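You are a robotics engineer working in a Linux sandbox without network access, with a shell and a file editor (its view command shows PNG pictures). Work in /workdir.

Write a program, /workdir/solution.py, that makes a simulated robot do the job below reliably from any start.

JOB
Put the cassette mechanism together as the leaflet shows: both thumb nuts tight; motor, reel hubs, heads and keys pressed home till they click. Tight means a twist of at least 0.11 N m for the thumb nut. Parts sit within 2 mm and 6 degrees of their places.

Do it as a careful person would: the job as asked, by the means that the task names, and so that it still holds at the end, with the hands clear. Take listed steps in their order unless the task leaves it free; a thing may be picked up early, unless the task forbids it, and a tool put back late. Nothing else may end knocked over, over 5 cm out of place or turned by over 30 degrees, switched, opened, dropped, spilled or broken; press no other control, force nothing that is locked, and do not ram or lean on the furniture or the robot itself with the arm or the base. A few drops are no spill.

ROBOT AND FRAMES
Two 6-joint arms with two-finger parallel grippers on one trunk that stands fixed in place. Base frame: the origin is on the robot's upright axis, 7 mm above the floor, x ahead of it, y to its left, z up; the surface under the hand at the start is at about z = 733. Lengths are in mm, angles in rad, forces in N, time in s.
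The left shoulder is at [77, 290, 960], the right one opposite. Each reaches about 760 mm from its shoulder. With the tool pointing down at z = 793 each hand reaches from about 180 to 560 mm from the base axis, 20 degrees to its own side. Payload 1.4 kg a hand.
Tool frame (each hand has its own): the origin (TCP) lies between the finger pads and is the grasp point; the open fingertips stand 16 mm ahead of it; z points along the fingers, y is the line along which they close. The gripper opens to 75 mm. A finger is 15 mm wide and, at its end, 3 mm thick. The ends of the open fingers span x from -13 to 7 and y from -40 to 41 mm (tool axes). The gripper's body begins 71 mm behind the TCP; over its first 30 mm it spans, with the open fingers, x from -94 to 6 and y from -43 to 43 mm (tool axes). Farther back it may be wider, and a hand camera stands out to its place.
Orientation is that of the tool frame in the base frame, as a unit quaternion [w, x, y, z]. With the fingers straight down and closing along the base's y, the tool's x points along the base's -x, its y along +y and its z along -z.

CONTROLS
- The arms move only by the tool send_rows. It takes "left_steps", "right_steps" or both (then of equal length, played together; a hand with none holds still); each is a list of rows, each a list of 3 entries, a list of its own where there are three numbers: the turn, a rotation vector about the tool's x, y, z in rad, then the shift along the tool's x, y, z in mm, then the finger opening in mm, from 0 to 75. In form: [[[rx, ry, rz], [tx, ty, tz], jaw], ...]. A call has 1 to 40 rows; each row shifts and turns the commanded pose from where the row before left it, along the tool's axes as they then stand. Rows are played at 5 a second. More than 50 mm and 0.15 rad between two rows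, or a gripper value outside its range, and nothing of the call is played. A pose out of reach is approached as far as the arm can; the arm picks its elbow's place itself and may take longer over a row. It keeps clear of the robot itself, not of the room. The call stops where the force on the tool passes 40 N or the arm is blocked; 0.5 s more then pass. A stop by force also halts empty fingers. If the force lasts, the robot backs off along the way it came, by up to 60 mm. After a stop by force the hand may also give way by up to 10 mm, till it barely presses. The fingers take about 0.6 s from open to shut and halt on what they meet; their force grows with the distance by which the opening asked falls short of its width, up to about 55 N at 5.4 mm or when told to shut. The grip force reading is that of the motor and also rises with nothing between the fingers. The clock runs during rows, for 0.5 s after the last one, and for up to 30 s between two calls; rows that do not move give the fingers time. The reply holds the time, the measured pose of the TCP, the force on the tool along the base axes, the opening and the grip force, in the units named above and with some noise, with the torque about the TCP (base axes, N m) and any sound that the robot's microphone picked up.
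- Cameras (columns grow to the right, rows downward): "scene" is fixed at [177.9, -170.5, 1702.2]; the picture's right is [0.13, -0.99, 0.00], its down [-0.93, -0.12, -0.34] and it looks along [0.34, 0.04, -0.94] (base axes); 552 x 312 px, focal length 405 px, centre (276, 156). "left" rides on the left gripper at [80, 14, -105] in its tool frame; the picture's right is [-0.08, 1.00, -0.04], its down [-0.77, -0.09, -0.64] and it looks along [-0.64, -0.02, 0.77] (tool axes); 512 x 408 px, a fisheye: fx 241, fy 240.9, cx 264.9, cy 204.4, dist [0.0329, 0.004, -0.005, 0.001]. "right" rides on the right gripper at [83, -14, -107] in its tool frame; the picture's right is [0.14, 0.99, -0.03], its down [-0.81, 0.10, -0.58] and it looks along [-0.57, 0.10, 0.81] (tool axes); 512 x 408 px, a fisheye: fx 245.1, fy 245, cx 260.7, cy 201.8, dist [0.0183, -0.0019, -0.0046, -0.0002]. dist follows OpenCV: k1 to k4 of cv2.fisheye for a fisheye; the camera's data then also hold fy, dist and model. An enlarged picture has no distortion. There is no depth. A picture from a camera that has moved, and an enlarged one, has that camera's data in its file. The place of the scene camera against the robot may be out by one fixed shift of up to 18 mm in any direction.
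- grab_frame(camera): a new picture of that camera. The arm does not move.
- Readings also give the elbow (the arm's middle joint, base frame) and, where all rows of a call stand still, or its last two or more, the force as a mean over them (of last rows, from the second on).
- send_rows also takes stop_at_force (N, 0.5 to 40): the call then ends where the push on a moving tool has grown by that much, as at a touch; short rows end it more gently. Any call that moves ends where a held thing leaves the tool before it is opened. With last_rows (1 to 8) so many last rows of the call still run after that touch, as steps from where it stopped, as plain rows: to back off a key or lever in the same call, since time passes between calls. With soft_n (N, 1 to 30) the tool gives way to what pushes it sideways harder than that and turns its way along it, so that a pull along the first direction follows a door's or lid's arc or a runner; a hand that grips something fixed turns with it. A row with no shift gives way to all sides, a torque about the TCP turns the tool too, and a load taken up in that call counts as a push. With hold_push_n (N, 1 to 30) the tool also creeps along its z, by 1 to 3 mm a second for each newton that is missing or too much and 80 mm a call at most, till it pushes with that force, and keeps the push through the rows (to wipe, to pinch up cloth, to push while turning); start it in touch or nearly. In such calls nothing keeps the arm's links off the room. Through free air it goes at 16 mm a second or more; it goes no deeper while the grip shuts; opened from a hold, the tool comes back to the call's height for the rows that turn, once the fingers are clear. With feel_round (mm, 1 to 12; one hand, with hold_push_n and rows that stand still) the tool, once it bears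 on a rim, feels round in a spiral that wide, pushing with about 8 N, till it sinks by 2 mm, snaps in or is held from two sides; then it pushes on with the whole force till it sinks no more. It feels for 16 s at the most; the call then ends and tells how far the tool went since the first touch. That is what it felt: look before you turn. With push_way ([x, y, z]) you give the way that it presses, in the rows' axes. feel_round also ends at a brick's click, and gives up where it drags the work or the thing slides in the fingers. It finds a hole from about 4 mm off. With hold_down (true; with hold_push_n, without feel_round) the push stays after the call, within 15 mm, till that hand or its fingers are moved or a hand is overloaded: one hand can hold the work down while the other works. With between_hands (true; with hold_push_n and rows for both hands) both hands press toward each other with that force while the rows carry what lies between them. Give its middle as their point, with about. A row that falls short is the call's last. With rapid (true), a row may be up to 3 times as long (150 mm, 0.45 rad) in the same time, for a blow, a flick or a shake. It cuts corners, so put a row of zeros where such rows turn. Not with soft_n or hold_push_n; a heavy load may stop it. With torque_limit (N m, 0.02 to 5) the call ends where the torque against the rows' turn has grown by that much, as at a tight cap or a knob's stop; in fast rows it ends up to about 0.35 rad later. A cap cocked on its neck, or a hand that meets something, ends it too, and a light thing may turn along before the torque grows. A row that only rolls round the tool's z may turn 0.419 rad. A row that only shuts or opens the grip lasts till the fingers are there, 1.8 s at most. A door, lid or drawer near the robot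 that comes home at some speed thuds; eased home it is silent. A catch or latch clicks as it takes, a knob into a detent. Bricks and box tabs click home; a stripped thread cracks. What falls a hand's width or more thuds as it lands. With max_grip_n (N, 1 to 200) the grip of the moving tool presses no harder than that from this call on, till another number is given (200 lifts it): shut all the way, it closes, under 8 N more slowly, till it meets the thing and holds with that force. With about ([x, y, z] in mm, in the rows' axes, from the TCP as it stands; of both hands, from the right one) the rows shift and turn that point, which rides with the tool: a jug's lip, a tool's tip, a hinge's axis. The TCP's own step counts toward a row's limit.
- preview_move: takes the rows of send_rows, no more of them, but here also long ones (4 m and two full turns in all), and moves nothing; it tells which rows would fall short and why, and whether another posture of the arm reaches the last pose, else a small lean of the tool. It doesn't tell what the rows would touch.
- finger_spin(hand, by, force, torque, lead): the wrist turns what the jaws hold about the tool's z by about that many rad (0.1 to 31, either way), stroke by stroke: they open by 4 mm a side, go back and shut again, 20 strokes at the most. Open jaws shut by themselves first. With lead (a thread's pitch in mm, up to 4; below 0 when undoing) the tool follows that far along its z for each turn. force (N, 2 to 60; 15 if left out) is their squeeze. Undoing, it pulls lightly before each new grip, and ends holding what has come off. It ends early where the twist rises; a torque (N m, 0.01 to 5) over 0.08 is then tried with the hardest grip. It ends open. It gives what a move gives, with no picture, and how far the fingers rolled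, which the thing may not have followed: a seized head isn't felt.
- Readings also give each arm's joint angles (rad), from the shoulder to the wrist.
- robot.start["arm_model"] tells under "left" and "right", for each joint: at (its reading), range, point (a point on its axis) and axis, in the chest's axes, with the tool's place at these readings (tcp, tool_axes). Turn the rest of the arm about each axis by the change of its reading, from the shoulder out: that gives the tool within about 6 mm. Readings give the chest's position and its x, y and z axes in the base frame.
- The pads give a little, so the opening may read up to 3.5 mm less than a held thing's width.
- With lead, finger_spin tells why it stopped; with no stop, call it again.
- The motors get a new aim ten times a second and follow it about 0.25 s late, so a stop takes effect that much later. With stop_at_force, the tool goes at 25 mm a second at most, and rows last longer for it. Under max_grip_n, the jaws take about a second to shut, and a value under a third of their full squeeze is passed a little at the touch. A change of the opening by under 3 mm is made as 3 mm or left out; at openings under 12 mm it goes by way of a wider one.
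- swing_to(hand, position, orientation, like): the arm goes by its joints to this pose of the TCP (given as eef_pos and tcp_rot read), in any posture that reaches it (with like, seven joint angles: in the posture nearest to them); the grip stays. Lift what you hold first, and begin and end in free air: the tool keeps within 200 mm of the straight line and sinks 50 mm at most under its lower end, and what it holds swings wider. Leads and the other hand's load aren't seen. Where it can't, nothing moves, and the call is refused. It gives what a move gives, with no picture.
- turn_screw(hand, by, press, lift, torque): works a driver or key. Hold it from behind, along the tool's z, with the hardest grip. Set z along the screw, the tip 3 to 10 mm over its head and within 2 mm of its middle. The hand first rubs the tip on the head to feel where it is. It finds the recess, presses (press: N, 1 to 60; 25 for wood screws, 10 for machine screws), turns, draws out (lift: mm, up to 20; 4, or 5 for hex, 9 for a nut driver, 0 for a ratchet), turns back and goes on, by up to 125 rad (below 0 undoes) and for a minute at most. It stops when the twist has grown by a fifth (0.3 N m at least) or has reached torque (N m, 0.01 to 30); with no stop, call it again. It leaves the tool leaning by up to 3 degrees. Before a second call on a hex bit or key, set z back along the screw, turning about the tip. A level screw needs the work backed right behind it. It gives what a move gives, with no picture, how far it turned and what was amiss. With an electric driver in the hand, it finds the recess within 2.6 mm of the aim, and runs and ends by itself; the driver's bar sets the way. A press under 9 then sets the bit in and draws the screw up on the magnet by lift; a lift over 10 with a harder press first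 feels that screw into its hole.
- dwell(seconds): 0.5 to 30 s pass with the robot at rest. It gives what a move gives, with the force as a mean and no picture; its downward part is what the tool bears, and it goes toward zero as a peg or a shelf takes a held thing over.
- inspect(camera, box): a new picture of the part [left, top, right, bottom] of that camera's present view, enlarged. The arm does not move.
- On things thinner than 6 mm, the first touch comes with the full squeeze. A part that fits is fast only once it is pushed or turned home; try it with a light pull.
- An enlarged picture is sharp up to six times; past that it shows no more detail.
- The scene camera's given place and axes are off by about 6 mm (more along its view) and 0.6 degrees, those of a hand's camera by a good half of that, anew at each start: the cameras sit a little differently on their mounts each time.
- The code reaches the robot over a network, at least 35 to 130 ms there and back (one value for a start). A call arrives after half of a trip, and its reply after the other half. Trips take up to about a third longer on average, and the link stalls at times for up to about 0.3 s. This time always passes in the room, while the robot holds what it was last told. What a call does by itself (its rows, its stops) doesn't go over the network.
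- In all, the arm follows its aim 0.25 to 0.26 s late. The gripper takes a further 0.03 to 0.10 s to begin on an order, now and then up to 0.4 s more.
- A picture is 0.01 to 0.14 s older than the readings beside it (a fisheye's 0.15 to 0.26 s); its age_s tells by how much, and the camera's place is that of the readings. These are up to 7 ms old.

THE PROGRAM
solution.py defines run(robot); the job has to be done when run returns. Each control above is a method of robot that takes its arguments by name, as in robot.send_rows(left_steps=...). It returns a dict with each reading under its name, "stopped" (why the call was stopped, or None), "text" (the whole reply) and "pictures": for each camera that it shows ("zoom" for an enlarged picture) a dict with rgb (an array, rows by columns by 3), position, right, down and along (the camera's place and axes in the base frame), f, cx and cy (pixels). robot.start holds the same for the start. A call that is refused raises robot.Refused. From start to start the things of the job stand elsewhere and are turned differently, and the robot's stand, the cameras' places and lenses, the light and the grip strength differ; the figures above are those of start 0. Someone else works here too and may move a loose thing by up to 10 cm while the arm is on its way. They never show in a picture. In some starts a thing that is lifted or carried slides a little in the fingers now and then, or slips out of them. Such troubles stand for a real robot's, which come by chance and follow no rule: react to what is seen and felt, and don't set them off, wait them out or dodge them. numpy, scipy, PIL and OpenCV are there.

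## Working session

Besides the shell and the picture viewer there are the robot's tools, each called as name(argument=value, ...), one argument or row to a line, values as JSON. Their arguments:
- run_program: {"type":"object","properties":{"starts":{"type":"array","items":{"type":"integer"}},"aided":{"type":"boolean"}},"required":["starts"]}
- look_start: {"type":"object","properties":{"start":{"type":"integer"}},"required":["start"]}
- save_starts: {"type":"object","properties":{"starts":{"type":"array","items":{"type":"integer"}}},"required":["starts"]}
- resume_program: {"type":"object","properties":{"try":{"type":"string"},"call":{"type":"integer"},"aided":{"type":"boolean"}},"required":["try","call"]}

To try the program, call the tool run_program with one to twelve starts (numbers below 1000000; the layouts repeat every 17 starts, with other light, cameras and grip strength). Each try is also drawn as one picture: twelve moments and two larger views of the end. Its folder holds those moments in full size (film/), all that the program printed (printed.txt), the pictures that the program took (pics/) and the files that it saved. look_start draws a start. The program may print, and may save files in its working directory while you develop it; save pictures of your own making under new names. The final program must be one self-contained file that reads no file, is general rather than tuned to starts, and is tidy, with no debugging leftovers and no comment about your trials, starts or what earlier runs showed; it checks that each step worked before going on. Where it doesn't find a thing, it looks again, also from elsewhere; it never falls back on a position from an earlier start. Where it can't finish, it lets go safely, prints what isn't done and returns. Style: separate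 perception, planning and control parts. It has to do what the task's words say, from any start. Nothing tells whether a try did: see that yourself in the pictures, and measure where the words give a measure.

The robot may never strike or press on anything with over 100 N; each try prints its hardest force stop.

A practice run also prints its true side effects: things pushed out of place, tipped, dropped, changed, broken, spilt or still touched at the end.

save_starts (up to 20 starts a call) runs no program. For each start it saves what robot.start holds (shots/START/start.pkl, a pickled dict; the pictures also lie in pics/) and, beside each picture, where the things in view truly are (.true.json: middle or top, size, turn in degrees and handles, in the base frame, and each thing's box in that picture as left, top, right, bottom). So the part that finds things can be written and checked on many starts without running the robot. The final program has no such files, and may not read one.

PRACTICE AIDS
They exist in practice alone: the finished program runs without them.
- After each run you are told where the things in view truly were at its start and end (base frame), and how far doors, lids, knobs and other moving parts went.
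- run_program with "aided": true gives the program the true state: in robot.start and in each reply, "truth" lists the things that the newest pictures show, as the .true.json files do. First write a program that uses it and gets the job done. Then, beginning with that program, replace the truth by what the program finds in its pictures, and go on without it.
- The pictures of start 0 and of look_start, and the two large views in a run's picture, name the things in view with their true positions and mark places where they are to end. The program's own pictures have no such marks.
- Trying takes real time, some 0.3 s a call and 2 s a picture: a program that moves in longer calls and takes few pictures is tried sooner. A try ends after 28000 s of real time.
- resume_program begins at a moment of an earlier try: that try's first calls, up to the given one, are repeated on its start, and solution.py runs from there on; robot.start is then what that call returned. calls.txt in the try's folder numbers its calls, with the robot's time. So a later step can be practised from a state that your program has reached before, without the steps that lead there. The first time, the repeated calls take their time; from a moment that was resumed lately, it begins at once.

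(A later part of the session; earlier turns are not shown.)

```bash
cd /workdir && cat src/s10*.py src/s30*.py
```

```text
import copy
import itertools
from collections import Counter, namedtuple

import cv2
import numpy as np
from scipy.optimize import least_squares
from scipy.spatial import cKDTree
from scipy.spatial.transform import Rotation

# =====================================================================================
# GEOMETRY
# =====================================================================================

EX, EY, EZ = np.eye(3)
DEG = np.pi / 180


def unit(v):
    v = np.asarray(v, float)
    return v / (np.linalg.norm(v, axis=-1, keepdims=True) + 1e-12)


def rot(vector):
    """Rotation matrix of a rotation vector."""
    return cv2.Rodrigues(np.asarray(vector, float))[0]


def rotvec(matrix):
    return Rotation.from_matrix(matrix[..., :3, :3]).as_rotvec()


def pose(rotation=None, position=(0, 0, 0)):
    out = np.eye(4)
    if rotation is not None:
        out[:3, :3] = rotation
    out[:3, 3] = position
    return out


def shift(x, y=None, z=None):
    return pose(None, x if y is None else (x, y, z))


def turn(vector, about=(0, 0, 0)):
    """The motion that turns by a rotation vector about a point."""
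    rotation = rot(vector)
    return pose(rotation, about - rotation @ np.asarray(about, float))


def inv(frame):
    return pose(frame[:3, :3].T, -frame[:3, :3].T @ frame[:3, 3])


def apply(frame, points):
    return np.asarray(points, float) @ frame[:3, :3].T + frame[:3, 3]


def nudge(frame, step):
    """The frame after a step [turn, shift] along its own axes."""
    return frame @ pose(rot(step[:3]), step[3:6])


def step_between(frame, other):
    """The step [turn, shift], along the axes of frame, that leads to other."""
    change = inv(frame) @ other
    return np.r_[rotvec(change), change[:3, 3]]


def angle_between(a, b):
    return np.arccos(np.clip(np.dot(unit(a), unit(b)), -1, 1))


def swing(a, b):
    """The shortest rotation vector that takes direction a to direction b."""
    axis = np.cross(a, b)
    if np.linalg.norm(axis) < 1e-9:
        axis = np.cross(a, EX if abs(unit(a)[0]) < 0.9 else EY)
    return unit(axis) * angle_between(a, b)


def wrap(angle):
    return (angle + np.pi) % (2 * np.pi) - np.pi


def heading(vector):
    return np.arctan2(vector[1], vector[0])


# =====================================================================================
# THE THINGS OF THE JOB, at full size. Chassis axes: x right, y to the back, z up, from the
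# plate's top between the reel spindles. A part's origin is the middle of the face it sits on.
# =====================================================================================

SPINDLES = [(-21.25, 0), (21.25, 0)]
POSTS = [(-56, 8), (50, 16)]
CAM_PIN, IDLER_PIN, FLYWHEEL_PIN, ROLLER_PIN = (-42.05, -26.5), (48.3, -9.9), (80.05, -30.45), (30, -52)
MOTOR_RING = (91.75, 19.8)
HEAD_SLOTS = [(-30, -52), (0, -52)]
KEY_STEMS = [(-46 + 28 * k, -86) for k in range(4)]
CHASSIS_MIDDLE, CHASSIS_SIZE = np.array([19.9, -28.8, 0]), np.array([192, 140.5])
BOARD_MIDDLE, BOARD_SIZE = np.array([19.5, -57.5]), np.array([715, 301])
BOARD_TOP, TABLE_TOP, TABLE_FRONT = -8, -17, -258
LEAFLET_SIZE, LEAFLET_LEAN = np.array([420, 303]), 60 * DEG
DRAWN_KEYS = [(121 + 13.45 * k, 18.5) for k in range(4)]


def pin(at, bottom, top, radius=2.0, colour="steel"):
    return [drum(radius, bottom, top - 1.6, colour, at, sides=16),
            drum(radius, top - 1.6, top, colour, at, radius - 1, sides=16)]


def blade(at, bottom, top, colour):
    return [loft(oblong(7.9, 2.8, at), bottom, top - 1.5, colour),
            loft(oblong(7.9, 2.8, at), top - 1.5, top, colour, oblong(7.4, 1.4, at))]


def chassis_solids():
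    solids = [loft(oblong(*CHASSIS_SIZE, CHASSIS_MIDDLE[:2]), -5.4, -0.5, "black"),
              loft(oblong(84.2, 19.3, (0, -52.5), 2.4), 0, 8.1, "steel", style="smooth"),
              drum(17.6, 0, 7, "black", MOTOR_RING, sides=48), mark(circle(15.4, 48, MOTOR_RING), 7, "black")]
    solids += [mark(oblong(8.4, 3.2, at), 8.1, "black") for at in HEAD_SLOTS]
    for at in KEY_STEMS:
        solids += [loft(oblong(14, 14, at), 0, 3, "steel")] + blade(at, 3, 11.45, "steel")
    for at in SPINDLES:
        solids += pin(at, 0, 27.3)
    for at in (CAM_PIN, IDLER_PIN, FLYWHEEL_PIN):
        solids += pin(at, 0, 13.6)
    for at in POSTS:
        solids += [loft(circle(4.55, 6, at, np.pi / 6), 0, 14.75, "brass")] + pin(at, 14.75, 25.9, 2.35, "brass")
    return solids + pin(ROLLER_PIN, 8.1, 20.3)


def board_solids():
    solids = [loft(oblong(*BOARD_SIZE, BOARD_MIDDLE), TABLE_TOP, BOARD_TOP, "green"),
              loft(oblong(32, 90, (-210, -148)), BOARD_TOP, 2, "wood")]
    for signs in itertools.product((1, -1), repeat=2):
        for size, at in (((16.3, 8.5), (85.85, 74.55)), ((8.5, 16.3), (100.26, 60.05))):
            solids.append(loft(oblong(*size, CHASSIS_MIDDLE[:2] + np.multiply(at, signs)), BOARD_TOP, -1.9, "wood"))
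    for at in ((184.6, -30), (244.2, -30)):
        solids += [loft(oblong(16.3, 16.3, at, 2.4), BOARD_TOP, -1, "wood", style="smooth")]
    for at in ((-299, 27), (-227, 28), (-150, 28), (-289, -48), (-224, -48)):
        solids += pin(at, BOARD_TOP, -2.5, 1.8)
    return solids


def leaflet_solids():
    """The sheet and its drawings of the chassis. Axes: x right from the middle of its foot, y up the sheet."""
    drawing = np.array([[-183, 250.3], [-199.1, 207.4], [-121, 189.3], [-106.9, 235.7]])
    drawings = [drawing + (101.75 * k, 0) for k in range(4)] + [drawing + (203.2, -170.3)]
    sheet = oblong(*LEAFLET_SIZE, (0, LEAFLET_SIZE[1] / 2))
    return [mark(shape, 0, "black") for shape in [sheet, *drawings]] + top_view_solids()[:1]


def top_view_solids():
    """The leaflet's last drawing, which shows the keys from above."""
    return [mark(oblong(92.7, 66.8, (152.65, 46.1)), 0, "black")] + [mark(oblong(10.7, 9.7, at), 0, "white") for at in DRAWN_KEYS]


def toothed(count, root, tip, bottom, top, colour):
    tooth = loft(np.array([[tip, -0.5], [tip, 0.5], [root - 0.3, 1], [root - 0.3, -1]]), bottom, top, colour)
    return [drum(root, bottom, top, colour, sides=2 * count)] + [
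        moved(tooth, turn(2 * np.pi * k / count * EZ)) for k in range(count)]


def boss(bottom, colour):
    return [drum(5.5, bottom, 13.1, colour), mark(circle(2.2, 24), 13.1, "hole"), underside(circle(3.1, 24), 0, "hole")]


def gear_solids(count, colour, plain):
    radius = count / 2
    disc = [drum(radius + 0.55, 0, 3.5, colour)] if plain else toothed(count, radius + 0.1, radius + 1, 0, 3.5, colour)
    return disc + boss(3.5, colour)


def flywheel_solids():
    return [drum(27, 0, 6, "steel", sides=64)] + boss(6, "steel")


def deck_solids():
    holes = [circle(4.44, 24, at) for at in SPINDLES] + [circle(2.9, 24, at) for at in POSTS]
    return [loft(oblong(130, 58, (-3, -5), 4), 0, 2, "steel", style="smooth"),
            loft(oblong(25.6, 4.8, (0, 21.5)), 2, 10, "steel"),
            mark(oblong(14, 20, (0, -1)), 2, "orange")] + [mark(hole, 2, "hole") for hole in holes]


def nut_solids(plain):
    knurl = [drum(9.6, 3.2, 12, "brass")] if plain else toothed(20, 9.1, 10, 3.2, 12, "brass")
    return knurl + [drum(5, 0, 3.2, "brass"), mark(circle(2.74, 24), 12, "hole"), underside(circle(3.4, 24), 0, "hole")]


def motor_solids():
    return [drum(15, 0, 22.2, "can", sides=48), drum(15, 22.2, 23.4, "can", upper=14, sides=48),
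            mark(circle(13, 48), 23.4, "orange"), drum(4.5, 23.4, 25.8, "brass", upper=3.25),
            drum(3.25, 25.8, 28.4, "brass", upper=4.55)]


def hub_solids(plain):
    spline = loft(oblong(10.95, 1.87), 2, 11, "black", style="smooth")
    splines = [] if plain else [moved(spline, turn(k * np.pi / 3 * EZ)) for k in range(3)]
    return [drum(8.5, 0, 2, "black"), drum(5.1 if plain else 4.63, 2, 11, "black"), drum(4.63, 11, 12.8, "black"),
            drum(4.63, 12.8, 15, "black", upper=3), underside(circle(2.2, 24), 0, "hole")] + splines


def roller_solids():
    rings = [(circle(3.72, 24), "brass"), (circle(2.88, 24), "hole")]
    return [drum(7, 0, 11, "black")] + [f(ring, z, colour) for ring, colour in rings for f, z in ((mark, 11), (underside, 0))]


def head_solids(width, gap, colour):
    face = np.array([[-2, -6], [2, -6], [2, 3], [1, 5.3], [0, 6.05], [-1, 5.3], [-2, 3]]) * (width / 4, 1)
    return [loft(face, 0, 12, colour), mark(oblong(gap, 4.05, (0, 3.35)), 12, "black"),
            loft(oblong(8, 3.05), -5.08, 0, "brass"), loft(oblong(6.2, 1.2), -6, -5.08, "brass", oblong(8, 3.05))]


def arrow(back, tip, width):
    return [[tip, 0], [back, width / 2], [back, -width / 2]]


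def key_solids(colour, signs, ink="white"):
    return [loft(oblong(22, 20, corner=1.5), 0, 9, colour, style="smooth"), loft(oblong(22, 20), 9, 12.8, colour),
            loft(oblong(22, 20), 12.8, 14, colour, oblong(19.6, 17.6))] + [mark(sign, 14, ink) for sign in signs]


# The fingers close along an axis of the part, on opposite faces of a box (a flat one for a drum).
# With flanged, the part widens under the box, so that they have to stay above its foot.
Grip = namedtuple("Grip", "axis middle size flanged", defaults=[False])


class Kind:
    """A sort of part. repeats: how often its looks repeat in one turn (0: always). stands: the
    directions, in its own axes, that may point down when it is set down; rests: others that may when it
    has fallen; lean: by how many degrees it may be let go askew and still fall onto the face meant."""

    def __init__(self, name, scale, solids, grips, repeats=0, plain=None, stands=(-EZ,), rests=(), lean=23):
        self.name, self.repeats, self.lean = name, repeats, lean
        self.round, self.colour = repeats not in (1, 2), solids[0].colour
        self.model = Model(solids, 0.6).scaled(scale)
        self.plain = Model(plain, 0.6).scaled(scale) if plain else self.model
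        self.large = self.model.radius > 40
        self.grips = [g._replace(middle=np.multiply(g.middle, scale), size=np.multiply(g.size, scale)) for g in grips]
        self.stands, self.rests = unit(stands), unit([*stands, *rests])
        count = 24 if self.round else repeats
        self.twins = np.array([turn(2 * np.pi * k / count * EZ) for k in range(count)])

    def resting(self, down, yaw, ground):
        """Its frame when it lies that way up, with its middle over a point of the ground."""
        frame = pose(rot(yaw * EZ) @ rot(swing(down, -EZ)), ground) @ shift(-self.model.middle)
        return shift(0, 0, ground[2] - self.foot(frame)) @ frame

    def foot(self, frame):
        return apply(frame, self.plain.corners)[:, 2].min()


def catalogue(scale):
    def ends(width, height):
        return Grip(2, (0, 0, height / 2), (width, width, height))

    def gear(name, count, colour):
        grips = [Grip(1, (0, 0, 8.25), (0, 11, 9.5), True), Grip(1, (0, 0, 1.7), (0, count + 1.4, 3.4))]
        return Kind(name, scale, gear_solids(count, colour, False), grips, count, gear_solids(count, colour, True),
                    rests=[EZ, (9.5, 0, count / 2 - 4.8)], lean=50)

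    def head(name, width, *looks):
        grips = [Grip(0, (0, -1.5, 6), (width, 9, 12)), Grip(1, (0, 0, 6), (0, 12, 12)), Grip(2, (0, 0, 3), (6, 1, 18))]
        return Kind(name, scale, head_solids(width, *looks), grips, 1, stands=[EX, -EX, -EY], rests=[EZ, EY])

    def key(name, repeats, *looks):
        grips = [Grip(0, (0, 0, 6.4), (22, 17, 12.8)), Grip(1, (0, 0, 6.4), (19, 20, 12.8))]
        return Kind(name, scale, key_solids(*looks), grips, repeats, stands=[-EZ, EX, -EX, EY, -EY], rests=[EZ])

    kinds = [
        gear("reel gear", 34, "white"), gear("idler gear", 18, "blue"), gear("cam gear", 28, "yellow"),
        Kind("motor", scale, motor_solids(), [Grip(1, (0, 0, 15), (0, 30, 14))], rests=[EX], lean=30),
        Kind("flywheel", scale, flywheel_solids(),
             [Grip(1, (0, 0, 9.5), (0, 11, 7), True), Grip(1, (0, 0, 3), (0, 54, 6))], rests=[EZ, (7, 0, 21.5)], lean=50),
        Kind("deck plate", scale, deck_solids(), [Grip(k, (0, 21.5, 6), (25.6, 4.8, 8), True) for k in (0, 1)], 1, lean=0),
        Kind("thumb nut", scale, nut_solids(False), [Grip(1, (0, 0, 7.6), (0, 19.3, 8.8)), ends(7, 12)], 20, nut_solids(True),
             stands=[-EZ, EX], rests=[EZ]),
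        Kind("reel hub", scale, hub_solids(False),
             [Grip(1, (0, 0, 7.3), (0, 10.3, 10.6), True), Grip(1, (0, 0, 1), (0, 17, 2)), ends(4.5, 15)], 6,
             hub_solids(True), stands=[-EZ, (10.7, 0, 3.1)], lean=30),
        head("erase head", 10.15, 9.4, "maroon"), head("play head", 15, 3.1, "steel"),
        Kind("pinch roller", scale, roller_solids(), [Grip(1, (0, 0, 5.5), (0, 14, 11)), ends(10, 11)],
             stands=[-EZ, EX], lean=30),
        key("record key", 2, "red", [circle(4.03, 24)]), key("play key", 1, "green", [arrow(-3.68, 4.59, 9.28)]),
        key("wind key", 1, "steel", [arrow(-6.05, 0, 8.15), arrow(0, 6.05, 8.15)]),
        key("stop key", 2, "white", [oblong(7, 7)], "black")]
    return {kind.name: kind for kind in kinds}


# Where a part goes. entry: the height of its foot when it first meets the seat; slack: how far off
# it may be there and still be guided in; hold: "loose", "click" or "thread".
Seat = namedtuple("Seat", "kind place entry slack hold")


def seats(key_order, scale):
    """The places of all parts, in the leaflet's order."""
    rows = [("reel gear", at, 0, 27.3, 1.9, "loose") for at in SPINDLES]
    rows += [("idler gear", IDLER_PIN, 0, 13.6, 1.9, "loose"), ("cam gear", CAM_PIN, 0, 13.6, 1.9, "loose"),
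             ("motor", MOTOR_RING, 0, 7, 1.2, "click"), ("flywheel", FLYWHEEL_PIN, 0, 13.6, 1.9, "loose"),
             ("deck plate", (0, 0), 14.75, 25.9, 1.5, "loose")]
    rows += [("thumb nut", at, 16.75, 25.9, 1.9, "thread") for at in POSTS]
    rows += [("reel hub", at, 17, 27.3, 1.5, "click") for at in SPINDLES]
    rows += [(name, at, 8.1, 14.1, 1.2, "click") for name, at in zip(("erase head", "play head"), HEAD_SLOTS)]
    rows += [("pinch roller", ROLLER_PIN, 8.1, 20.3, 1.9, "loose")]
    rows += [(name, at, 3.75, 11.45, 1.4, "click") for name, at in zip(key_order, KEY_STEMS)][::-1]
    return [Seat(name, np.r_[at, foot] * scale, entry * scale, slack, hold) for name, at, foot, entry, slack, hold in rows]


# A finger's sections in the tool's frame: z, x of the back edge, and y of the inner and outer faces.
FINGER = np.array([[15.2, -7.2, -0.08, 3.0], [-11.3, -29.1, 0.72, 7.73], [-38.8, -54.7, 2.6, 19.24]])
FINGER_FRONT = 6.5


def finger_model(opening):
    solids = []
    for side in (1, -1):
        rings = [(np.array([[FINGER_FRONT, inner], [FINGER_FRONT, outer - 0.6], [FINGER_FRONT - 0.6, outer],
                            [back, outer], [back, inner]]) + (0, opening / 2))[::side] * (1, side)
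                 for _, back, inner, outer in FINGER]
        solids += [loft(rings[k + 1], FINGER[k + 1, 0], FINGER[k, 0], "black", rings[k], "smooth") for k in (0, 1)]
    model = Model(solids, 0.7)
    return model.keeping((np.abs(model.tangents[:, 2]) > 0.1) | (model.points[:, 2] > 14))


def palm_model(opening):
    """What else of a gripper its camera can't see through: the fingers' roots and the body."""
    roots = [loft(oblong(102, 27, (-44, side * (opening / 2 + 15.5))), -58, -38, "black",
                  oblong(62, 18, (-24, side * (opening / 2 + 11))), "hidden") for side in (1, -1)]
    return Model(roots + [loft(oblong(100, 110, (-44, 0)), -101, -58, "black", style="hidden")])


class Part:
    """One part, where it was last seen. seat: what it has been put on or in, or None while it is loose;
    fast: whether it has clicked or is tight."""

    def __init__(self, kind, frame, likeness):
        self.kind, self.frame, self.likeness = kind, frame, likeness
        self.seat, self.fast = None, False

    @property
    def sure(self):
        return self.likeness > 0.57

    @property
    def middle(self):
        return apply(self.frame, self.kind.model.middle)


class Bench:
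    """What is known of the work: the board with the chassis, the leaflet and the parts."""

    def __init__(self, frame, scale, leaflet=None):
        self.frame, self.scale, self.leaflet = frame, scale, leaflet
        self.chassis = Model(chassis_solids(), 1.2).scaled(scale)
        self.board = Model(board_solids(), 3).scaled(scale)
        self.board_top, self.table_top = frame[2, 3] + scale * np.array([BOARD_TOP, TABLE_TOP])
        self.kinds = catalogue(scale)
        self.parts = []

    def slide(self, seen, share):
        """Take the board, with all on it, to have slid a share of the way to where the chassis was seen."""
        step = step_between(self.frame, seen) * (0, 0, share, share, share, 0)
        motion = nudge(self.frame, step) @ inv(self.frame)
        for part in self.parts:
            if self.beyond_board(part.middle) < 0:
                part.frame = motion @ part.frame
        self.frame = motion @ self.frame

    def beyond_board(self, points):
        """How far the points lie outside the board's outline (below 0: inside)."""
        local = apply(inv(self.frame), points)[..., :2] - BOARD_MIDDLE * self.scale
        return (np.abs(local) - BOARD_SIZE * self.scale / 2).max(-1)

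    def on_table(self, points):
        return apply(inv(self.frame), points)[..., 1] > TABLE_FRONT * self.scale

    def on_chassis(self, points):
        return (np.abs(apply(inv(self.frame), points) / self.scale - CHASSIS_MIDDLE)[..., :2] < CHASSIS_SIZE / 2).all(-1)

    def floors(self, point, radius):
        """The heights of the broad surfaces that lie within radius of a point."""
        middle = apply(inv(self.frame), point)[:2]
        ring = np.vstack([circle(share * radius, 8, middle) for share in (0.2, 1)]) / self.scale
        tops = np.full(len(ring), float(TABLE_TOP))
        for solid in self.board.solids[:2] + self.chassis.solids[:1]:
            tops[((ring > solid.high.min(0)[:2]) & (ring < solid.high.max(0)[:2])).all(1)] = solid.high[0, 2]
        return self.frame[2, 3] + self.scale * np.unique(tops)

    def floating(self, kind, frame, eye, doubt):
        """How much nearer than it is a resting part seems to an eye, going by the floor (known to doubt mm) under it."""
        middle = apply(frame, kind.model.middle)
        height = min(kind.foot(frame) - self.floors(middle, kind.model.radius), key=abs)
        slope, spread = unit(eye - middle)[2], 0.01 * np.linalg.norm(eye - middle)
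        return height * slope / (slope ** 2 + (doubt / spread) ** 2) if abs(height) < 2 + 1.5 * spread else 0.0

    def things(self, without=None, sure=False):
        """Model and frame of everything on the bench, but for one part or the chassis."""
        return [(model, self.frame) for model in (self.board, self.chassis) if model is not without] + [
            (part.kind.plain, part.frame) for part in self.parts if part is not without and part.sure >= sure]
```

```bash
cd /workdir && cat src/s55*.py exp/dbg.py exp/e13.py; cat /tmp/t1.py; cat tools/plan_all.py tools/plan_test.py tools/fake.py tools/lg.sh
```

```text
# =====================================================================================
# PERCEPTION: finding the parts
# =====================================================================================


def fit_part(views, kind, frame, prior, anchor=None, off=1.2):
    """Fit a part from a frame that is about off mm wrong: first its plain shape, then its teeth."""
    anchor = frame if anchor is None else anchor
    reach = max(4, off * max(view.pixels_per_mm(frame[:3, 3]) for view in views))
    frame = fit(views, kind.plain, frame, prior, np.geomspace(reach, 3.5, 4), anchor, 350).frame
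    if kind.plain is not kind.model:
        phases = [turn(2 * np.pi * k / 4 / kind.repeats * EZ) for k in range(4)]
        frame = max((fit(views, kind.model, frame @ phase, prior, (reach / 2 + 1, 3), anchor @ phase, 350)
                     for phase in phases), key=lambda result: result.support).frame
    if kind.large:  # the plate's upper and lower edges are easily mistaken for each other
        frame = max((fit(views, kind.model, views[0].farther(frame, depth), prior, (4, 3, 2), anchor, 350)
                     for depth in (-3, -1.5, 0, 1.5, 3)), key=lambda result: result.support).frame
    if kind.round:
        anchor = anchor @ turn(step_between(anchor, frame)[2] * EZ)
    return fit(views, kind.model, frame, prior, (3, 2, 2), anchor)


def untwisted(kind, result, frame):
    """The fit of a round part, turned about its axis to head like an earlier frame."""
    if kind.round:
        result = result._replace(frame=pose(rot(swing(frame[:3, 2], result.frame[:3, 2])) @ frame[:3, :3], result.frame[:3, 3]))
    return result


def refind_lying(view, kind, frame):
    """Fit a part that should lie about as it was seen before."""
    edges = EdgeMap(view, apply(frame, kind.model.middle), max(0.6, kind.model.radius / 50))
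    prior = stiffness((0.04, 0.04, 0.2), (6, 6, 3), frame)
    guesses = [shift(0, 0, rise) @ frame for rise in (-8, -4, 0, 4)]
    return untwisted(kind, max((fit_part([view], kind, guess, prior, frame) for _, guess in edges.best(kind.plain, guesses, 22, 2)),
                               key=lambda result: result.support), frame)


def refind_held(view, kind, frame, tool):
    """Fit a part in the fingers, between whose pads it may have slid or turned."""
    prior = stiffness((0.05, 0.1, 0.05), (2, 0.7, 2), inv(tool) @ frame)
    results = [fit_part([view], kind, frame, prior)]
    if results[0].support < 0.7:
        edges = EdgeMap(view, apply(frame, kind.model.middle), max(0.6, kind.model.radius / 50), level=False)
        guesses = [view.farther(turn(degrees * DEG * tool[:3, 1], apply(tool, (0, 0, 12))) @ frame, depth)
                   for degrees in range(-24, 25, 6) for depth in (-5, 0, 5)]
        results += [fit_part([view], kind, guess, prior, frame) for _, guess in edges.best(kind.plain, guesses, 16, 3)]
    return untwisted(kind, max(results, key=lambda result: result.support), frame)


# What the parts' colours may look like: least and most of log(red / green), log(blue / green), log(brightness).
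COLOURS = {"white": ((-0.2, -0.4, 4.5), (0.25, 0.2, 6)), "steel": ((-0.25, -0.5, 3.8), (0.25, 0.2, 6)),
           "black": ((-0.3, -0.6, 2), (0.3, 0.2, 4.6)), "yellow": ((-0.05, -4, 3.8), (0.5, -0.5, 6)),
           "brass": ((-0.1, -4, 3.3), (0.55, -0.3, 6)), "blue": ((-3, 0.1, 3), (0, 1.5, 6)),
           "red": ((0.45, -2, 3), (4, 0.4, 6)), "green": ((-3, -1.5, 3), (-0.25, 0, 6)),
           "maroon": ((0.22, -1.5, 3), (1.3, 0.1, 5.1)), "can": ((-0.2, -3, 3.8), (1.3, 0.1, 6)),
           "orange": ((0.25, -4, 3.8), (1.4, -0.3, 6))}
LEEWAY = {"motor": 0.15, "reel hub": 0.1}  # for what mirrors, or has faint edges


def hues(pixels):
    red, green, blue = np.log(pixels + 10.0).T
    return np.stack([red - green, blue - green, (red + green + blue) / 3], -1)


def colour_misfit(view, kind, frame):
    """How far the colour seen where the part would be lies outside what it may be."""
    pixels = view.rgb[view.covered([(kind.plain, frame)]) > view.covered(view.screens[:1])][::3]
    if len(pixels) < 8:
        return 1.0
    if kind.colour == "steel":  # its darker faces mirror the board
        pixels = pixels[pixels[:, 0] >= np.median(pixels[:, 0])]
    seen = hues(np.median(pixels, 0))
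    return np.linalg.norm(seen - np.clip(seen, *COLOURS[kind.colour]))


def colour_near(view, kind, spot):
    """Whether the kind's colour, or that of the large plate's label, shows at all around a spot."""
    around = np.stack(np.meshgrid(*[np.arange(-16, 17.0)] * 2), -1) * view.pixels_per_mm(spot) + view.project(spot)
    seen = hues(cv2.remap(view.rgb, around.astype(np.float32), None, cv2.INTER_LINEAR).reshape(-1, 3))
    return (np.abs(seen - np.clip(seen, *COLOURS["orange" if kind.large else kind.colour])).max(1) < 0.05).sum() > 15


def fixture_mask(view, bench, width):
    """The edges of the board and the chassis in a view."""
    return grown(view.dotted(np.vstack([outline(view, model, bench.frame)[1] for model in (bench.board, bench.chassis)])), width)


def unexplained_spots(view, bench):
    """Points where the picture shows something compact that isn't known for sure yet, the plainest first."""
    across, down, noise = view.slopes(0.9)
    xx, xy, yy = (across * across).sum(2), (across * down).sum(2), (down * down).sum(2)
    known = view.screens + [(part.kind.plain, part.frame) for part in bench.parts if part.sure] + [
        (Model(leaflet_solids()[:1], 99).scaled(bench.leaflet.scale), bench.leaflet.frame),
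        (Model(bench.board.solids[2:], 99).scaled(bench.scale), bench.frame)]
    ignored = view.covered(known) | fixture_mask(view, bench, 0) | (view.rgb.max(2) < 8)
    weight = (1 - grown(ignored, 4)) / (xx + yy + 60 * noise ** 2)
    xx, xy, yy = (cv2.GaussianBlur(term * weight, (0, 0), 8) for term in (xx, xy, yy))
    roundness = (xx + yy) / 2 - np.hypot((xx - yy) / 2, xy)
    peaks = np.argwhere((roundness > 0.05) & (roundness == cv2.dilate(roundness, np.ones((21, 21), np.uint8))))
    peaks = peaks[np.argsort(-roundness[tuple(peaks.T)])]
    return view.on_level(peaks[:, ::-1], bench.board_top + 3)


def guesses_at(bench, kind, eye, spot, unusual):
    """Frames in which a part may lie on the line of sight to a spot: the usual ways, or all others."""
    usual = len(kind.stands) if "head" in kind.name else 1
    floors = bench.floors(spot, kind.model.radius + 8)
    slope = unit([bench.beyond_board(spot + axis) - bench.beyond_board(spot) for axis in np.eye(3)])
    lies = [(down, floor, 0) for down in (kind.rests[usual:] if unusual else kind.rests[:usual]) for floor in floors]
    if unusual and len(floors) > 1:
        lies += [(down, floors[0], degrees) for down in kind.rests[:usual]
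                 for degrees in np.array([13, 26, 39]) * min(1, 22 / kind.model.radius)]
    frames = []
    for down, floor, degrees in lies:
        lean, rest = turn(degrees * DEG * np.cross(EZ, slope)), kind.resting(down, 0, np.zeros(3))
        for yaw in [0] if kind.round and abs(down[2]) > 0.99 else np.arange(0, 360, 5 if kind.large else 15):
            frame = lean @ turn(yaw * DEG * EZ) @ rest
            middle = apply(frame, kind.model.middle)
            height = floor + middle[2] - kind.foot(frame)
            frames.append(shift(eye + (spot - eye) * (height - eye[2]) / (spot[2] - eye[2]) - middle) @ frame)
    return frames


def likeness(view, fixtures, kind, frame):
    """How well a part there accounts for a view (0..1): it is in sight, it has the right colour, its
    edges are in the picture, and the picture has no others there. Edges on the fixtures' mask count less."""
    chosen, pixels, normals, lengths = outline(view, kind.model, frame)
    grain = view.pixels_per_mm(frame[:3, 3])
    region = grown(view.covered([(kind.plain, frame)]), 2 + 3 * grain) > grown(view.covered(view.screens[:1]), 3)
    if len(chosen) < 20 or not region.any():
        return 0.0
    in_sight = len(chosen) / len(kind.model.visible_edges(apply(inv(frame), view.eye)))
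    offsets, belief = nearest_edges(view, pixels, normals, 2)
    lengths *= 1 - 0.7 * fixtures[tuple(pixels.round().astype(int).T[::-1])]
    found = lengths * belief * np.exp(-0.5 * (offsets / 1.2) ** 2) / lengths.sum()
    support = min(found.sum(), 4 * np.linalg.eigvalsh((normals.T * found) @ normals)[0])

    across, down = (slope[region] for slope in view.slopes(0.9)[:2])
    power = (across ** 2 + down ** 2).sum(1)
    strong = power > 0.04 * np.percentile(power, 98)
    distance, nearest = cKDTree(pixels).query(np.argwhere(region)[strong, ::-1], 3)
    square = ((across[strong, None] * normals[nearest, :1] + down[strong, None] * normals[nearest, 1:]) ** 2).sum(2)
    matched = np.clip((3.2 + 0.15 * grain - distance) / 1.5, 0, 1) * np.clip((square / power[strong, None] - 0.5) / 0.3, 0, 1)
    accounted = np.average(matched.max(1), weights=(power * (1 - 0.85 * fixtures[region]))[strong])
    return support * accounted * min(1, in_sight / 0.8) - colour_misfit(view, kind, frame) + LEEWAY.get(kind.name, 0)


def recognise(view, bench, spot, kinds):
    """The part of one of these kinds that the view most likely shows at a spot, or None."""
    view = view.among(bench.things(sure=True), spot, 45)
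    fixtures = fixture_mask(view, bench, 2 + 2 * view.pixels_per_mm(spot))
    kinds = [kind for kind in kinds if colour_near(view, kind, spot)]
    maps, best = {}, Part(None, None, 0.42)
    for unusual in (False, True):
        guesses = []
        for kind in kinds:
            cell = 2.2 if kind.large else 1.0
            edges = maps[cell] = maps.get(cell) or EdgeMap(view, spot, cell)
            span = int((min(0.9 * kind.model.radius, 24) + 5) / cell)
            guesses += [(score - colour_misfit(view, kind, frame), kind, frame)
                        for score, frame in edges.best(kind.plain, guesses_at(bench, kind, view.eye, spot, unusual), span, 4)]
        for _, kind, frame in sorted(guesses, key=lambda guess: -guess[0])[:7]:
            tilt = 0.15 if unusual else 0.03
            frame = fit_part([view], kind, frame, stiffness((tilt, tilt, 0.2), (6, 6, 2), frame), off=2.5 * cell).frame
            part = Part(kind, frame, likeness(view, fixtures, kind, frame) - 0.08 * (frame[2, 2] < -0.7))
            best = max(best, part, key=lambda part: part.likeness)
        if best.likeness > 0.7:
            break
    if best.kind:
        best.frame = view.farther(best.frame, bench.floating(best.kind, best.frame, view.eye, 0.5))
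    return best if best.kind else None


import pickle, time, os, traceback, glob
np.set_printoptions(precision=2,suppress=True,linewidth=170)
LIMIT=5000; _print=print; SEATS=[]; START=int((os.getcwd().split('start')+['-1'])[1])
def print(*a,**k):
    with open('log.txt','a') as f: _print(*a,file=f)
class Spy:
    def __init__(s,robot):
        s.robot=robot; s.start=robot.start; s.Refused=robot.Refused; s.n=0; s.truth={}; s.r=robot.start; s.note(robot.start); s.verbose=False
    def note(s,r):
        for t in r.get('truth') or []:
            L=s.truth.setdefault(t['name'],[])
            L[:]=[u for u in L if np.linalg.norm(np.subtract(u['centre'],t['centre']))>6 and t['name'] in('reel gear','thumb nut','reel hub')]+[t]
        if 'truth' in r: s.fresh=r['truth']
    def __getattr__(s,name):
        def call(**k):
            if os.path.exists('/workdir/STOP') or os.path.exists('STOP') or s.r.get('time',0)>LIMIT: raise RuntimeError('stopped by me')
            s.n+=1; r=getattr(s.robot,name)(**k); s.note(r)
            if 'time' in r:
                s.r=r
                odd=[l for l in r['text'].split('\n') if not l.startswith(('left_','left joints','right_','right joints','time','chest','head'))]
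                if odd or r['stopped']: print(f'   #{s.n} REPLY',r['stopped'],odd)
            return r
        return call
def overlay(view,items,name):
    im=view.rgb[...,::-1].copy()
    for k,(m,T) in enumerate(items):
        px=np.round(outline(view,m,T)[1]).astype(int); im[px[:,1],px[:,0]]=[(255,0,255),(255,255,0),(0,0,255)][k%3]
    os.makedirs('ov',exist_ok=True); cv2.putText(im,f'{SPY.n} {name}',(3,14),0,.5,(0,255,255),1); cv2.imwrite(f'ov/{SPY.n:04d}_{name.split()[0]}.jpg',im,[1,93])
def st(a,b): return step_between(a,b)/[DEG,DEG,DEG,1,1,1]
def say(*a): print(f"#{SPY.n} t={SPY.r.get('time',0):.0f} cpu={time.process_time():.0f}",*a,flush=True)
def state(S):
    c=S.calibration; b=S.bench
    return dict(mounts=c.given_mounts,errors=c.errors,chassis=c.chassis,scale=c.scale,leaflet=tuple(b.leaflet),frame=b.frame,
      parts=[(p.kind.name,p.frame,p.seat and tuple(p.seat),p.likeness) for p in b.parts],lens={h:k.lens for h,k in S.cameras.items()},
      arms={h:(a.command,a.play,a.opening) for h,a in S.arms.items()},at_work=S.at_work,truth=SPY.truth)
TN={'motor':'drive motor'}
def truth_off(name,mid):
    L=SPY.truth.get(TN.get(name,name+' cap'*('key' in name)),[])
    if not L: return None
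    t=min(L,key=lambda t:np.linalg.norm(mid-t['centre'])); return mid-t['centre'],t['tilt']
def keep(name,**k):
    os.makedirs('dump',exist_ok=True)
    for a,v in k.items():
        if isinstance(v,View): k[a]=dict(png=cv2.imencode('.png',v.rgb)[1],f=v.focal,cx=v.centre[0]+.5,cy=v.centre[1]+.5,frame=v.frame,width=getattr(v,'width',75),tool=getattr(v,'tool',None))
    pickle.dump(k,open(f'dump/{SPY.n:04d}_{name}.pkl','wb'))
def wrap_fn(name):
    def deco(f):
        old=globals()[name]; globals()[name]=lambda *a,**k: f(old,*a,**k)
    return deco
def wrap_m(cls,name):
    def deco(f):
        old=getattr(cls,name); setattr(cls,name,lambda *a,**k: f(old,*a,**k))
    return deco
@wrap_m(Camera,'view')
def _(old,s,*a):
    v=old(s,*a); v.width=s.arm.width; v.tool=s.arm.tool; return v
@wrap_fn('unexplained_spots')
def _(old,v,b):
    sp=old(v,b); w=copy.copy(v); w.rgb=v.rgb.copy()
    for k,p in enumerate(v.project(sp).astype(int)): cv2.circle(w.rgb,tuple(map(int,p)),14,(255,0,0),1); cv2.putText(w.rgb,str(k),(int(p[0])+12,int(p[1])-8),0,.4,(255,0,0),1)
    overlay(w,[],'tile'); keep('tile',view=v,parts=[(p.kind.name,p.frame) for p in b.parts]); say('tile',len(sp)); return sp
@wrap_fn('recognise')
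def _(old,v,b,spot,kinds):
    if not kinds: return None
    p=old(v,b,spot,kinds)
    if p or kinds[0].name!='deck plate':
        keep('spot',view=v,spot=spot,kinds=[k.name for k in kinds],parts=[(q.kind.name,q.frame) for q in b.parts],got=p and (p.kind.name,p.frame))
        sup=p and round(p.likeness,2)
        overlay(v,[(p.kind.model,p.frame)] if p else [],f'spot {p and p.kind.name} {sup}')
        say('  spot',spot.round(),*((p.kind.name,sup,'up',p.frame[2,:3],truth_off(p.kind.name,p.middle)) if p else ()))
    return p
def save(S,order,name='state'):
    os.makedirs('st',exist_ok=True); pickle.dump(dict(state(S),order=order,calls=SPY.n),open(f'st/{SPY.n:04d}_{name}.pkl' if name!='state' else 'state.pkl','wb'))
def load(robot):
    """resume: pick the saved state whose readings match"""
    import glob
    for f in sorted(glob.glob('/workdir/runs/*/st/*.pkl'),reverse=True):
        d=pickle.load(open(f,'rb'))
        if abs(d['time']-robot.start['time'])<.3 and all(np.abs(np.subtract(d['pos'][h],robot.start[h+'_eef_pos'])).max()<.5 for h in SIDES): break
    else:
        f=[f for f in sorted(glob.glob(f'/workdir/runs/{FROM}_start{START}/st/*.pkl')) if pickle.load(open(f,'rb'))['time']<robot.start['time']][-1]; d=pickle.load(open(f,'rb')); d['arms']=None
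    print('resumed',f); robot.start['pictures']=d['lens']; S=Station(robot); c=S.calibration
    c.given_mounts,c.errors,c.chassis,c.scale=d['mounts'],d['errors'],d['frame'],d['scale']; S.set_bench(leaflet=Fit(*d['leaflet'])); b=S.bench
    SEATS[:]=seats(d['order'],b.scale)
    for n,f,s,l in d['parts']: b.parts.append(Part(b.kinds[n],f,l)); b.parts[-1].seat=s and min((q for q in SEATS if q.kind==n),key=lambda q:np.linalg.norm(q.place-s[1])); b.parts[-1].fast=bool(s)
    for h,a in S.arms.items(): a.command,a.play,a.opening=d['arms'][h] if d['arms'] else (a.joints,a.play,a.width)
    S.at_work=d['at_work']; SPY.n=d['calls']; SPY.truth=d['truth']
    return S,d['order']
_state=state
def state(S): 
    d=dict(_state(S),time=SPY.r['time'],pos={h:SPY.r[h+'_eef_pos'] for h in SIDES})
    d['lens']={h:dict(l,rgb=np.broadcast_to(np.uint8(0),l['rgb'].shape)[...,:0]) for h,l in d['lens'].items()}; return d
for _n in ('refind_lying','refind_held'):
    @wrap_fn(_n)
    def _(old,v,k,T,*a,_n=_n):
        r=old(v,k,T,*a); overlay(v,[(k.plain,r.frame),v.screens[0][:2]],f'{_n[7:]} {k.name} {r.support:.2f}'); keep(_n,view=v,kind=k.name,guess=T,got=r.frame)
        d=r.frame[:3,3]-T[:3,3]
        if 'lying' in _n or np.abs(st(T,r.frame)).max()>.4: say('  ',_n[7:],round(r.support,2),(d@v.tool[:3,:3]).round(1),(rotvec(r.frame@inv(T))@v.tool[:3,:3]/DEG).round())
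        return r
@wrap_m(Handling,'_see_seat')
def _(old,s,close,place):
    c0=s.chassis; F=[]; f0=globals()['fit']
    def spy(*a,**k): r=f0(*a,**k); F.append((a[0],r)); return r
    globals()['fit']=spy
    try: off=old(s,close,place)
    finally:
        globals()['fit']=f0
        if F and len(F[-1][0])>1: overlay(F[-1][0][1],[(s.bench.chassis,F[-1][1].frame)],f'seat {F[-1][1].support:.2f}')
    keep('seat',view=F[-1][0][0],kind=s.part.kind.name,seat=s.chassis@place,got=s.part.frame,chassis=s.chassis,wide=F[-1][0][1]); cam=inv(s.chassis@place)@s.camera.frame; a=heading(cam[:3,3]); 
    say('   seat',round(F[-1][1].support,2),'ch',st(c0@place,s.chassis@place)[3:].round(1),'OFF',rot(-a*EZ)@off[:3,3],(rotvec(off)/DEG).round(1)); return off
@wrap_m(Arm,'descend')
def _(old,s,T,*a):
    old(s,T,*a); a[0]==15 or say('   desc',(s.tool[:3,3]-T[:3,3]).round(1),'Fz',s.force[2])
@wrap_m(Arm,'sink')
def _(old,s,*a):
    T=s.tool; old(s,*a); say('   sink',(s.tool[:3,3]-T[:3,3]).round(1),'F',s.force)
@wrap_m(Handling,'_wiggle')
def _(old,s,*a):
    T=s.arm.tool; old(s,*a); say('   wiggle',(s.arm.tool[:3,3]-T[:3,3]).round(1),'F',s.arm.force)
@wrap_m(Arm,'set_fingers')
def _(old,s,o,**k):
    T=s.tool; old(s,o,**k); say('   fingers',round(o,1),'->',s.width,(s.tool[:3,3]-T[:3,3]).round(1))
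@wrap_m(Arm,'pushing')
def _(old,s,p,f,*a):
    if -f[2]%4==2 and -f[2]>6: say('   push',-f[2],'tool',s.tool[:3,3],'F',s.force)
    return old(s,p,f,*a)
@wrap_m(CarryPlanner,'plan')
def _(old,s,T,*a):
    r=old(s,T,*a); say('PLAN',s.kind.name,T[:3,3],r and (r.hand,round(r.width,1),round(r.opening,1),'cost',round(r.cost,1),'tilt',round(np.arccos(-(T@r.grasp)[2,2])/DEG*(1 if (T@r.grasp)[2,0]<0 else -1)),None if r.release is None else (r.release[:3,3].round(),round(np.arccos(-r.release[2,2])/DEG)))); return r
@wrap_m(Handling,'check')
def _(old,s):
    r=old(s); say('   CHECK proud',round(r,2),'fast',s.part.fast,'truth',[t['centre'] for t in getattr(SPY,'fresh',[]) if t['name'].startswith(TN.get(s.part.kind.name,s.part.kind.name))]); return r
@wrap_m(Arm,'twist')
def _(old,s,p):
    r=old(s,p); say('   twist',round(r,3),'F',s.force,'lag',round(rotvec(s.tool@inv(s.aim))[2]/DEG,2),'z',round(s.tool[2,3]-p[2],1)); return r
def begin(robot):
    global SPY
    SPY=Spy(robot)
    if robot.start['time']>1: return load(SPY)
    S=Station(SPY); S.get_bearings(); c=S.calibration; say(c.chassis[:3,3],c.scale)
    order=S.read_leaflet(); say(order); SEATS[:]=seats(order,S.bench.scale); names=[s.kind for s in SEATS]
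    S.search(names,16); say('surveyed; missing',S.missing(names))
    for h in list(S.at_work): S.step_aside(h)
    save(S,order); save(S,order,'survey'); return S,order
@wrap_fn('find_leaflet')
def _(old,vs,b):
    r=old(vs,b); say('leaflet',round(r.support,2),round(r.count),round(r.scale,3),st(b.frame,r.frame)); keep('leaf',view=vs[-1],frame=b.frame,scale=b.scale)
    overlay(vs[-1],[(Model(leaflet_solids(),3).scaled(r.scale),r.frame)],'leaf'); return r
PLAN={1:[6,7,8,9,10],2:[0,1,9,10,13],5:[6,7,8,9,10],7:[14,15,16,17,13],10:[11,12,13],11:[11,12,13],13:[14,15,16,17,13],14:[12,11,9,10]}
def run(robot):
    S,order=begin(robot); A=Assembly(S)
    for k in PLAN[START]:
        if any(p.seat is SEATS[k] for p in S.bench.parts): continue
        say('=====',k,SEATS[k].kind)
        try: A.fit(SEATS[k])
        except Setback as e: say('GAVE UP',e)
        except Exception as e: say(traceback.format_exc()); return
        save(S,order,f'seat{k}')
__name__='x'; exec(open('/workdir/tools/why.py').read())
for k,name,pt in [(17,'reel hub',(659,-117,739)),(0,'reel hub',(659,-117,739)),(20,'pinch roller',(178,-142,737)),(3,'pinch roller',(178,-142,737)),(30,'pinch roller',(201,-356,738)),(33,'reel hub',(678,-5,747)),(33,'pinch roller',(694,44,735)),(16,'pinch roller',(694,44,735)),(33,'play key',(747,-78,746)),(16,'play key',(747,-78,746)),(32,'reel hub',(606,-253,751))]:
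    why(k,name,pt)
    c,b,d,s=upto(latest(k),name); b.parts=[p for p in b.parts if p.sure]; p=min(b.parts,key=lambda p:np.linalg.norm(p.middle-pt)); R=Room(b,c); t=time.time(); F=FetchPlanner(R,p)
    for seed in (0,1):
        r=F.plan(seed)
        if r:
            T=p.frame@r.grasp; pin=F._pinch(r.grasp[None])[0]
            print('   FETCH',r.hand,round(r.cost,1),pin,'w',round(r.width,1),'euler',Rotation.from_matrix(T[:3,:3]@TOOL_DOWN).as_euler('ZXY',True).round(),'mid',apply(inv(T),p.middle),'room',joint_room(c.motor_joints(r.hand,T)).round(2),R.clearance(R.wide,T[None],R.bodies[r.hand]),R.clearance(R.tight,T[None],R.FINGERS,r.opening),plan_setting_aside(Room(b,c,p),r.hand,p.kind,p.frame,r.grasp,r.width) is not None,round(time.time()-t),len(F.skin))
        else: print('   FETCH none')
exec(open('/workdir/tools/fake.py').read())
import resource
def latest(k): return sorted(glob.glob(f'/workdir/runs/0*_start{k}/state.pkl'))[-1]
for k in sys.argv[1:]:
    c,b,d=restore(latest(k)); b.parts=[p for p in b.parts if p.sure]; out=[]; t00=time.time()
    for s in seats(d['order'],b.scale):
        ps=[p for p in b.parts if p.kind.name==s.kind and not p.seat]; txt=s.kind.split()[0][:5]+s.kind.split()[-1][0]+':'
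        if not ps: ps=[Part(b.kinds[s.kind],None,1)]; b.parts+=ps; txt+='?'
        else:
            p=ps[0]; t0=time.time()
            for n in range(5):
                r=CarryPlanner(Room(b,c,p),p.kind,b.frame@shift(s.place+2*('head' in s.kind)*EZ)).plan(p.frame)
                if r is None: txt+='NONE'+str(p.middle.round()); break
                T=p.frame@r.grasp; txt+=f"{r.hand[0]}{r.cost:.0f}@{np.arccos(-T[2,2])/DEG*(1 if T[2,0]<0 else -1):.0f} "
                if r.release is None: break
                goal=r.release@inv(r.grasp)
                down=max(p.kind.rests,key=lambda dn:-goal[2,:3]@dn); p.frame=goal
                f=turn(swing(p.frame[:3,:3]@down,-EZ),p.middle)@p.frame; p.frame=shift(0,0,b.board_top-p.kind.foot(f))@f
            if time.time()-t0>3: txt+=f'({time.time()-t0:.0f}s)'
            if n==0 and r and r.cost<7: txt=''
        ps[0].frame=b.frame@shift(s.place); ps[0].seat=s; out.append(txt)
    print(k,' | '.join(filter(None,out)),f'[{time.time()-t00:.0f}s {resource.getrusage(0).ru_maxrss//1024}MB]',flush=True)
exec(open('/workdir/tools/fake.py').read())
def upto(path,name):
    c,b,d=restore(path)
    for s in seats(d['order'],b.scale):
        if s.kind==name: return c,b,d,s
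        ps=[p for p in b.parts if p.kind.name==s.kind and not p.seat]
        if not ps: ps=[Part(b.kinds[s.kind],None,1)]; b.parts+=ps
        ps[0].frame=b.frame@shift(s.place); ps[0].seat=s
exec(open('/workdir/tools/load.py').read())
def restore(path):
    d=pickle.load(open(path,'rb')); c=Calibration(d['mounts']); c.errors=d['errors']; c.chassis=d['chassis']; c.scale=d['scale']
    b=Bench(d['frame'],d['scale'],Fit(*d['leaflet']))
    for n,f,s,*l in d['parts']: b.parts.append(Part(b.kinds[n],f,*(l or [1]))); b.parts[-1].seat=s and Seat(*s)
    return c,b,d
def mkview(d):
    v=View(dict(rgb=cv2.imdecode(d['png'],1),f=d['f'],cx=d['cx'],cy=d['cy']),d['frame']); v.tool=d['tool']; v.width=d['width']
    v.screens=[(finger_model(d['width']),d['tool'],.8),(palm_model(d['width']),d['tool'],0)]; return v
def tname(n): return {'motor':'drive motor'}.get(n,n+' cap'*('key' in n))
def istrue(truth,name,frame,mid):
    for t in truth.get(tname(name),[]):
        if np.linalg.norm(mid-t['centre'])<13 and abs(np.arccos(np.clip(frame[2,2],-1,1))/DEG-t['tilt'])<15: return mid-t['centre']
def ground(b):
    for p in b.parts:
        if not p.seat:
            h=min(p.kind.foot(p.frame)-b.floors(p.middle,p.kind.model.radius),key=abs)
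            p.frame=shift(0,0,-h)@p.frame
_restore=restore
def restore(path):
    c,b,d=_restore(path); ground(b); return c,b,d
#!/bin/bash
# lg.sh run start : log after the survey, compacted
sed -n '/surveyed\|resumed/,$p' /workdir/runs/$1_start$2/log.txt | sed 's/np.float64//g; s/np.float32//g; s/array//g; s/ t=[0-9]* cpu=[0-9]*//; s/  */ /g; s/\[ /[/g' | grep -v '^ *File\|\^\^\|~~' | cut -c1-190
```

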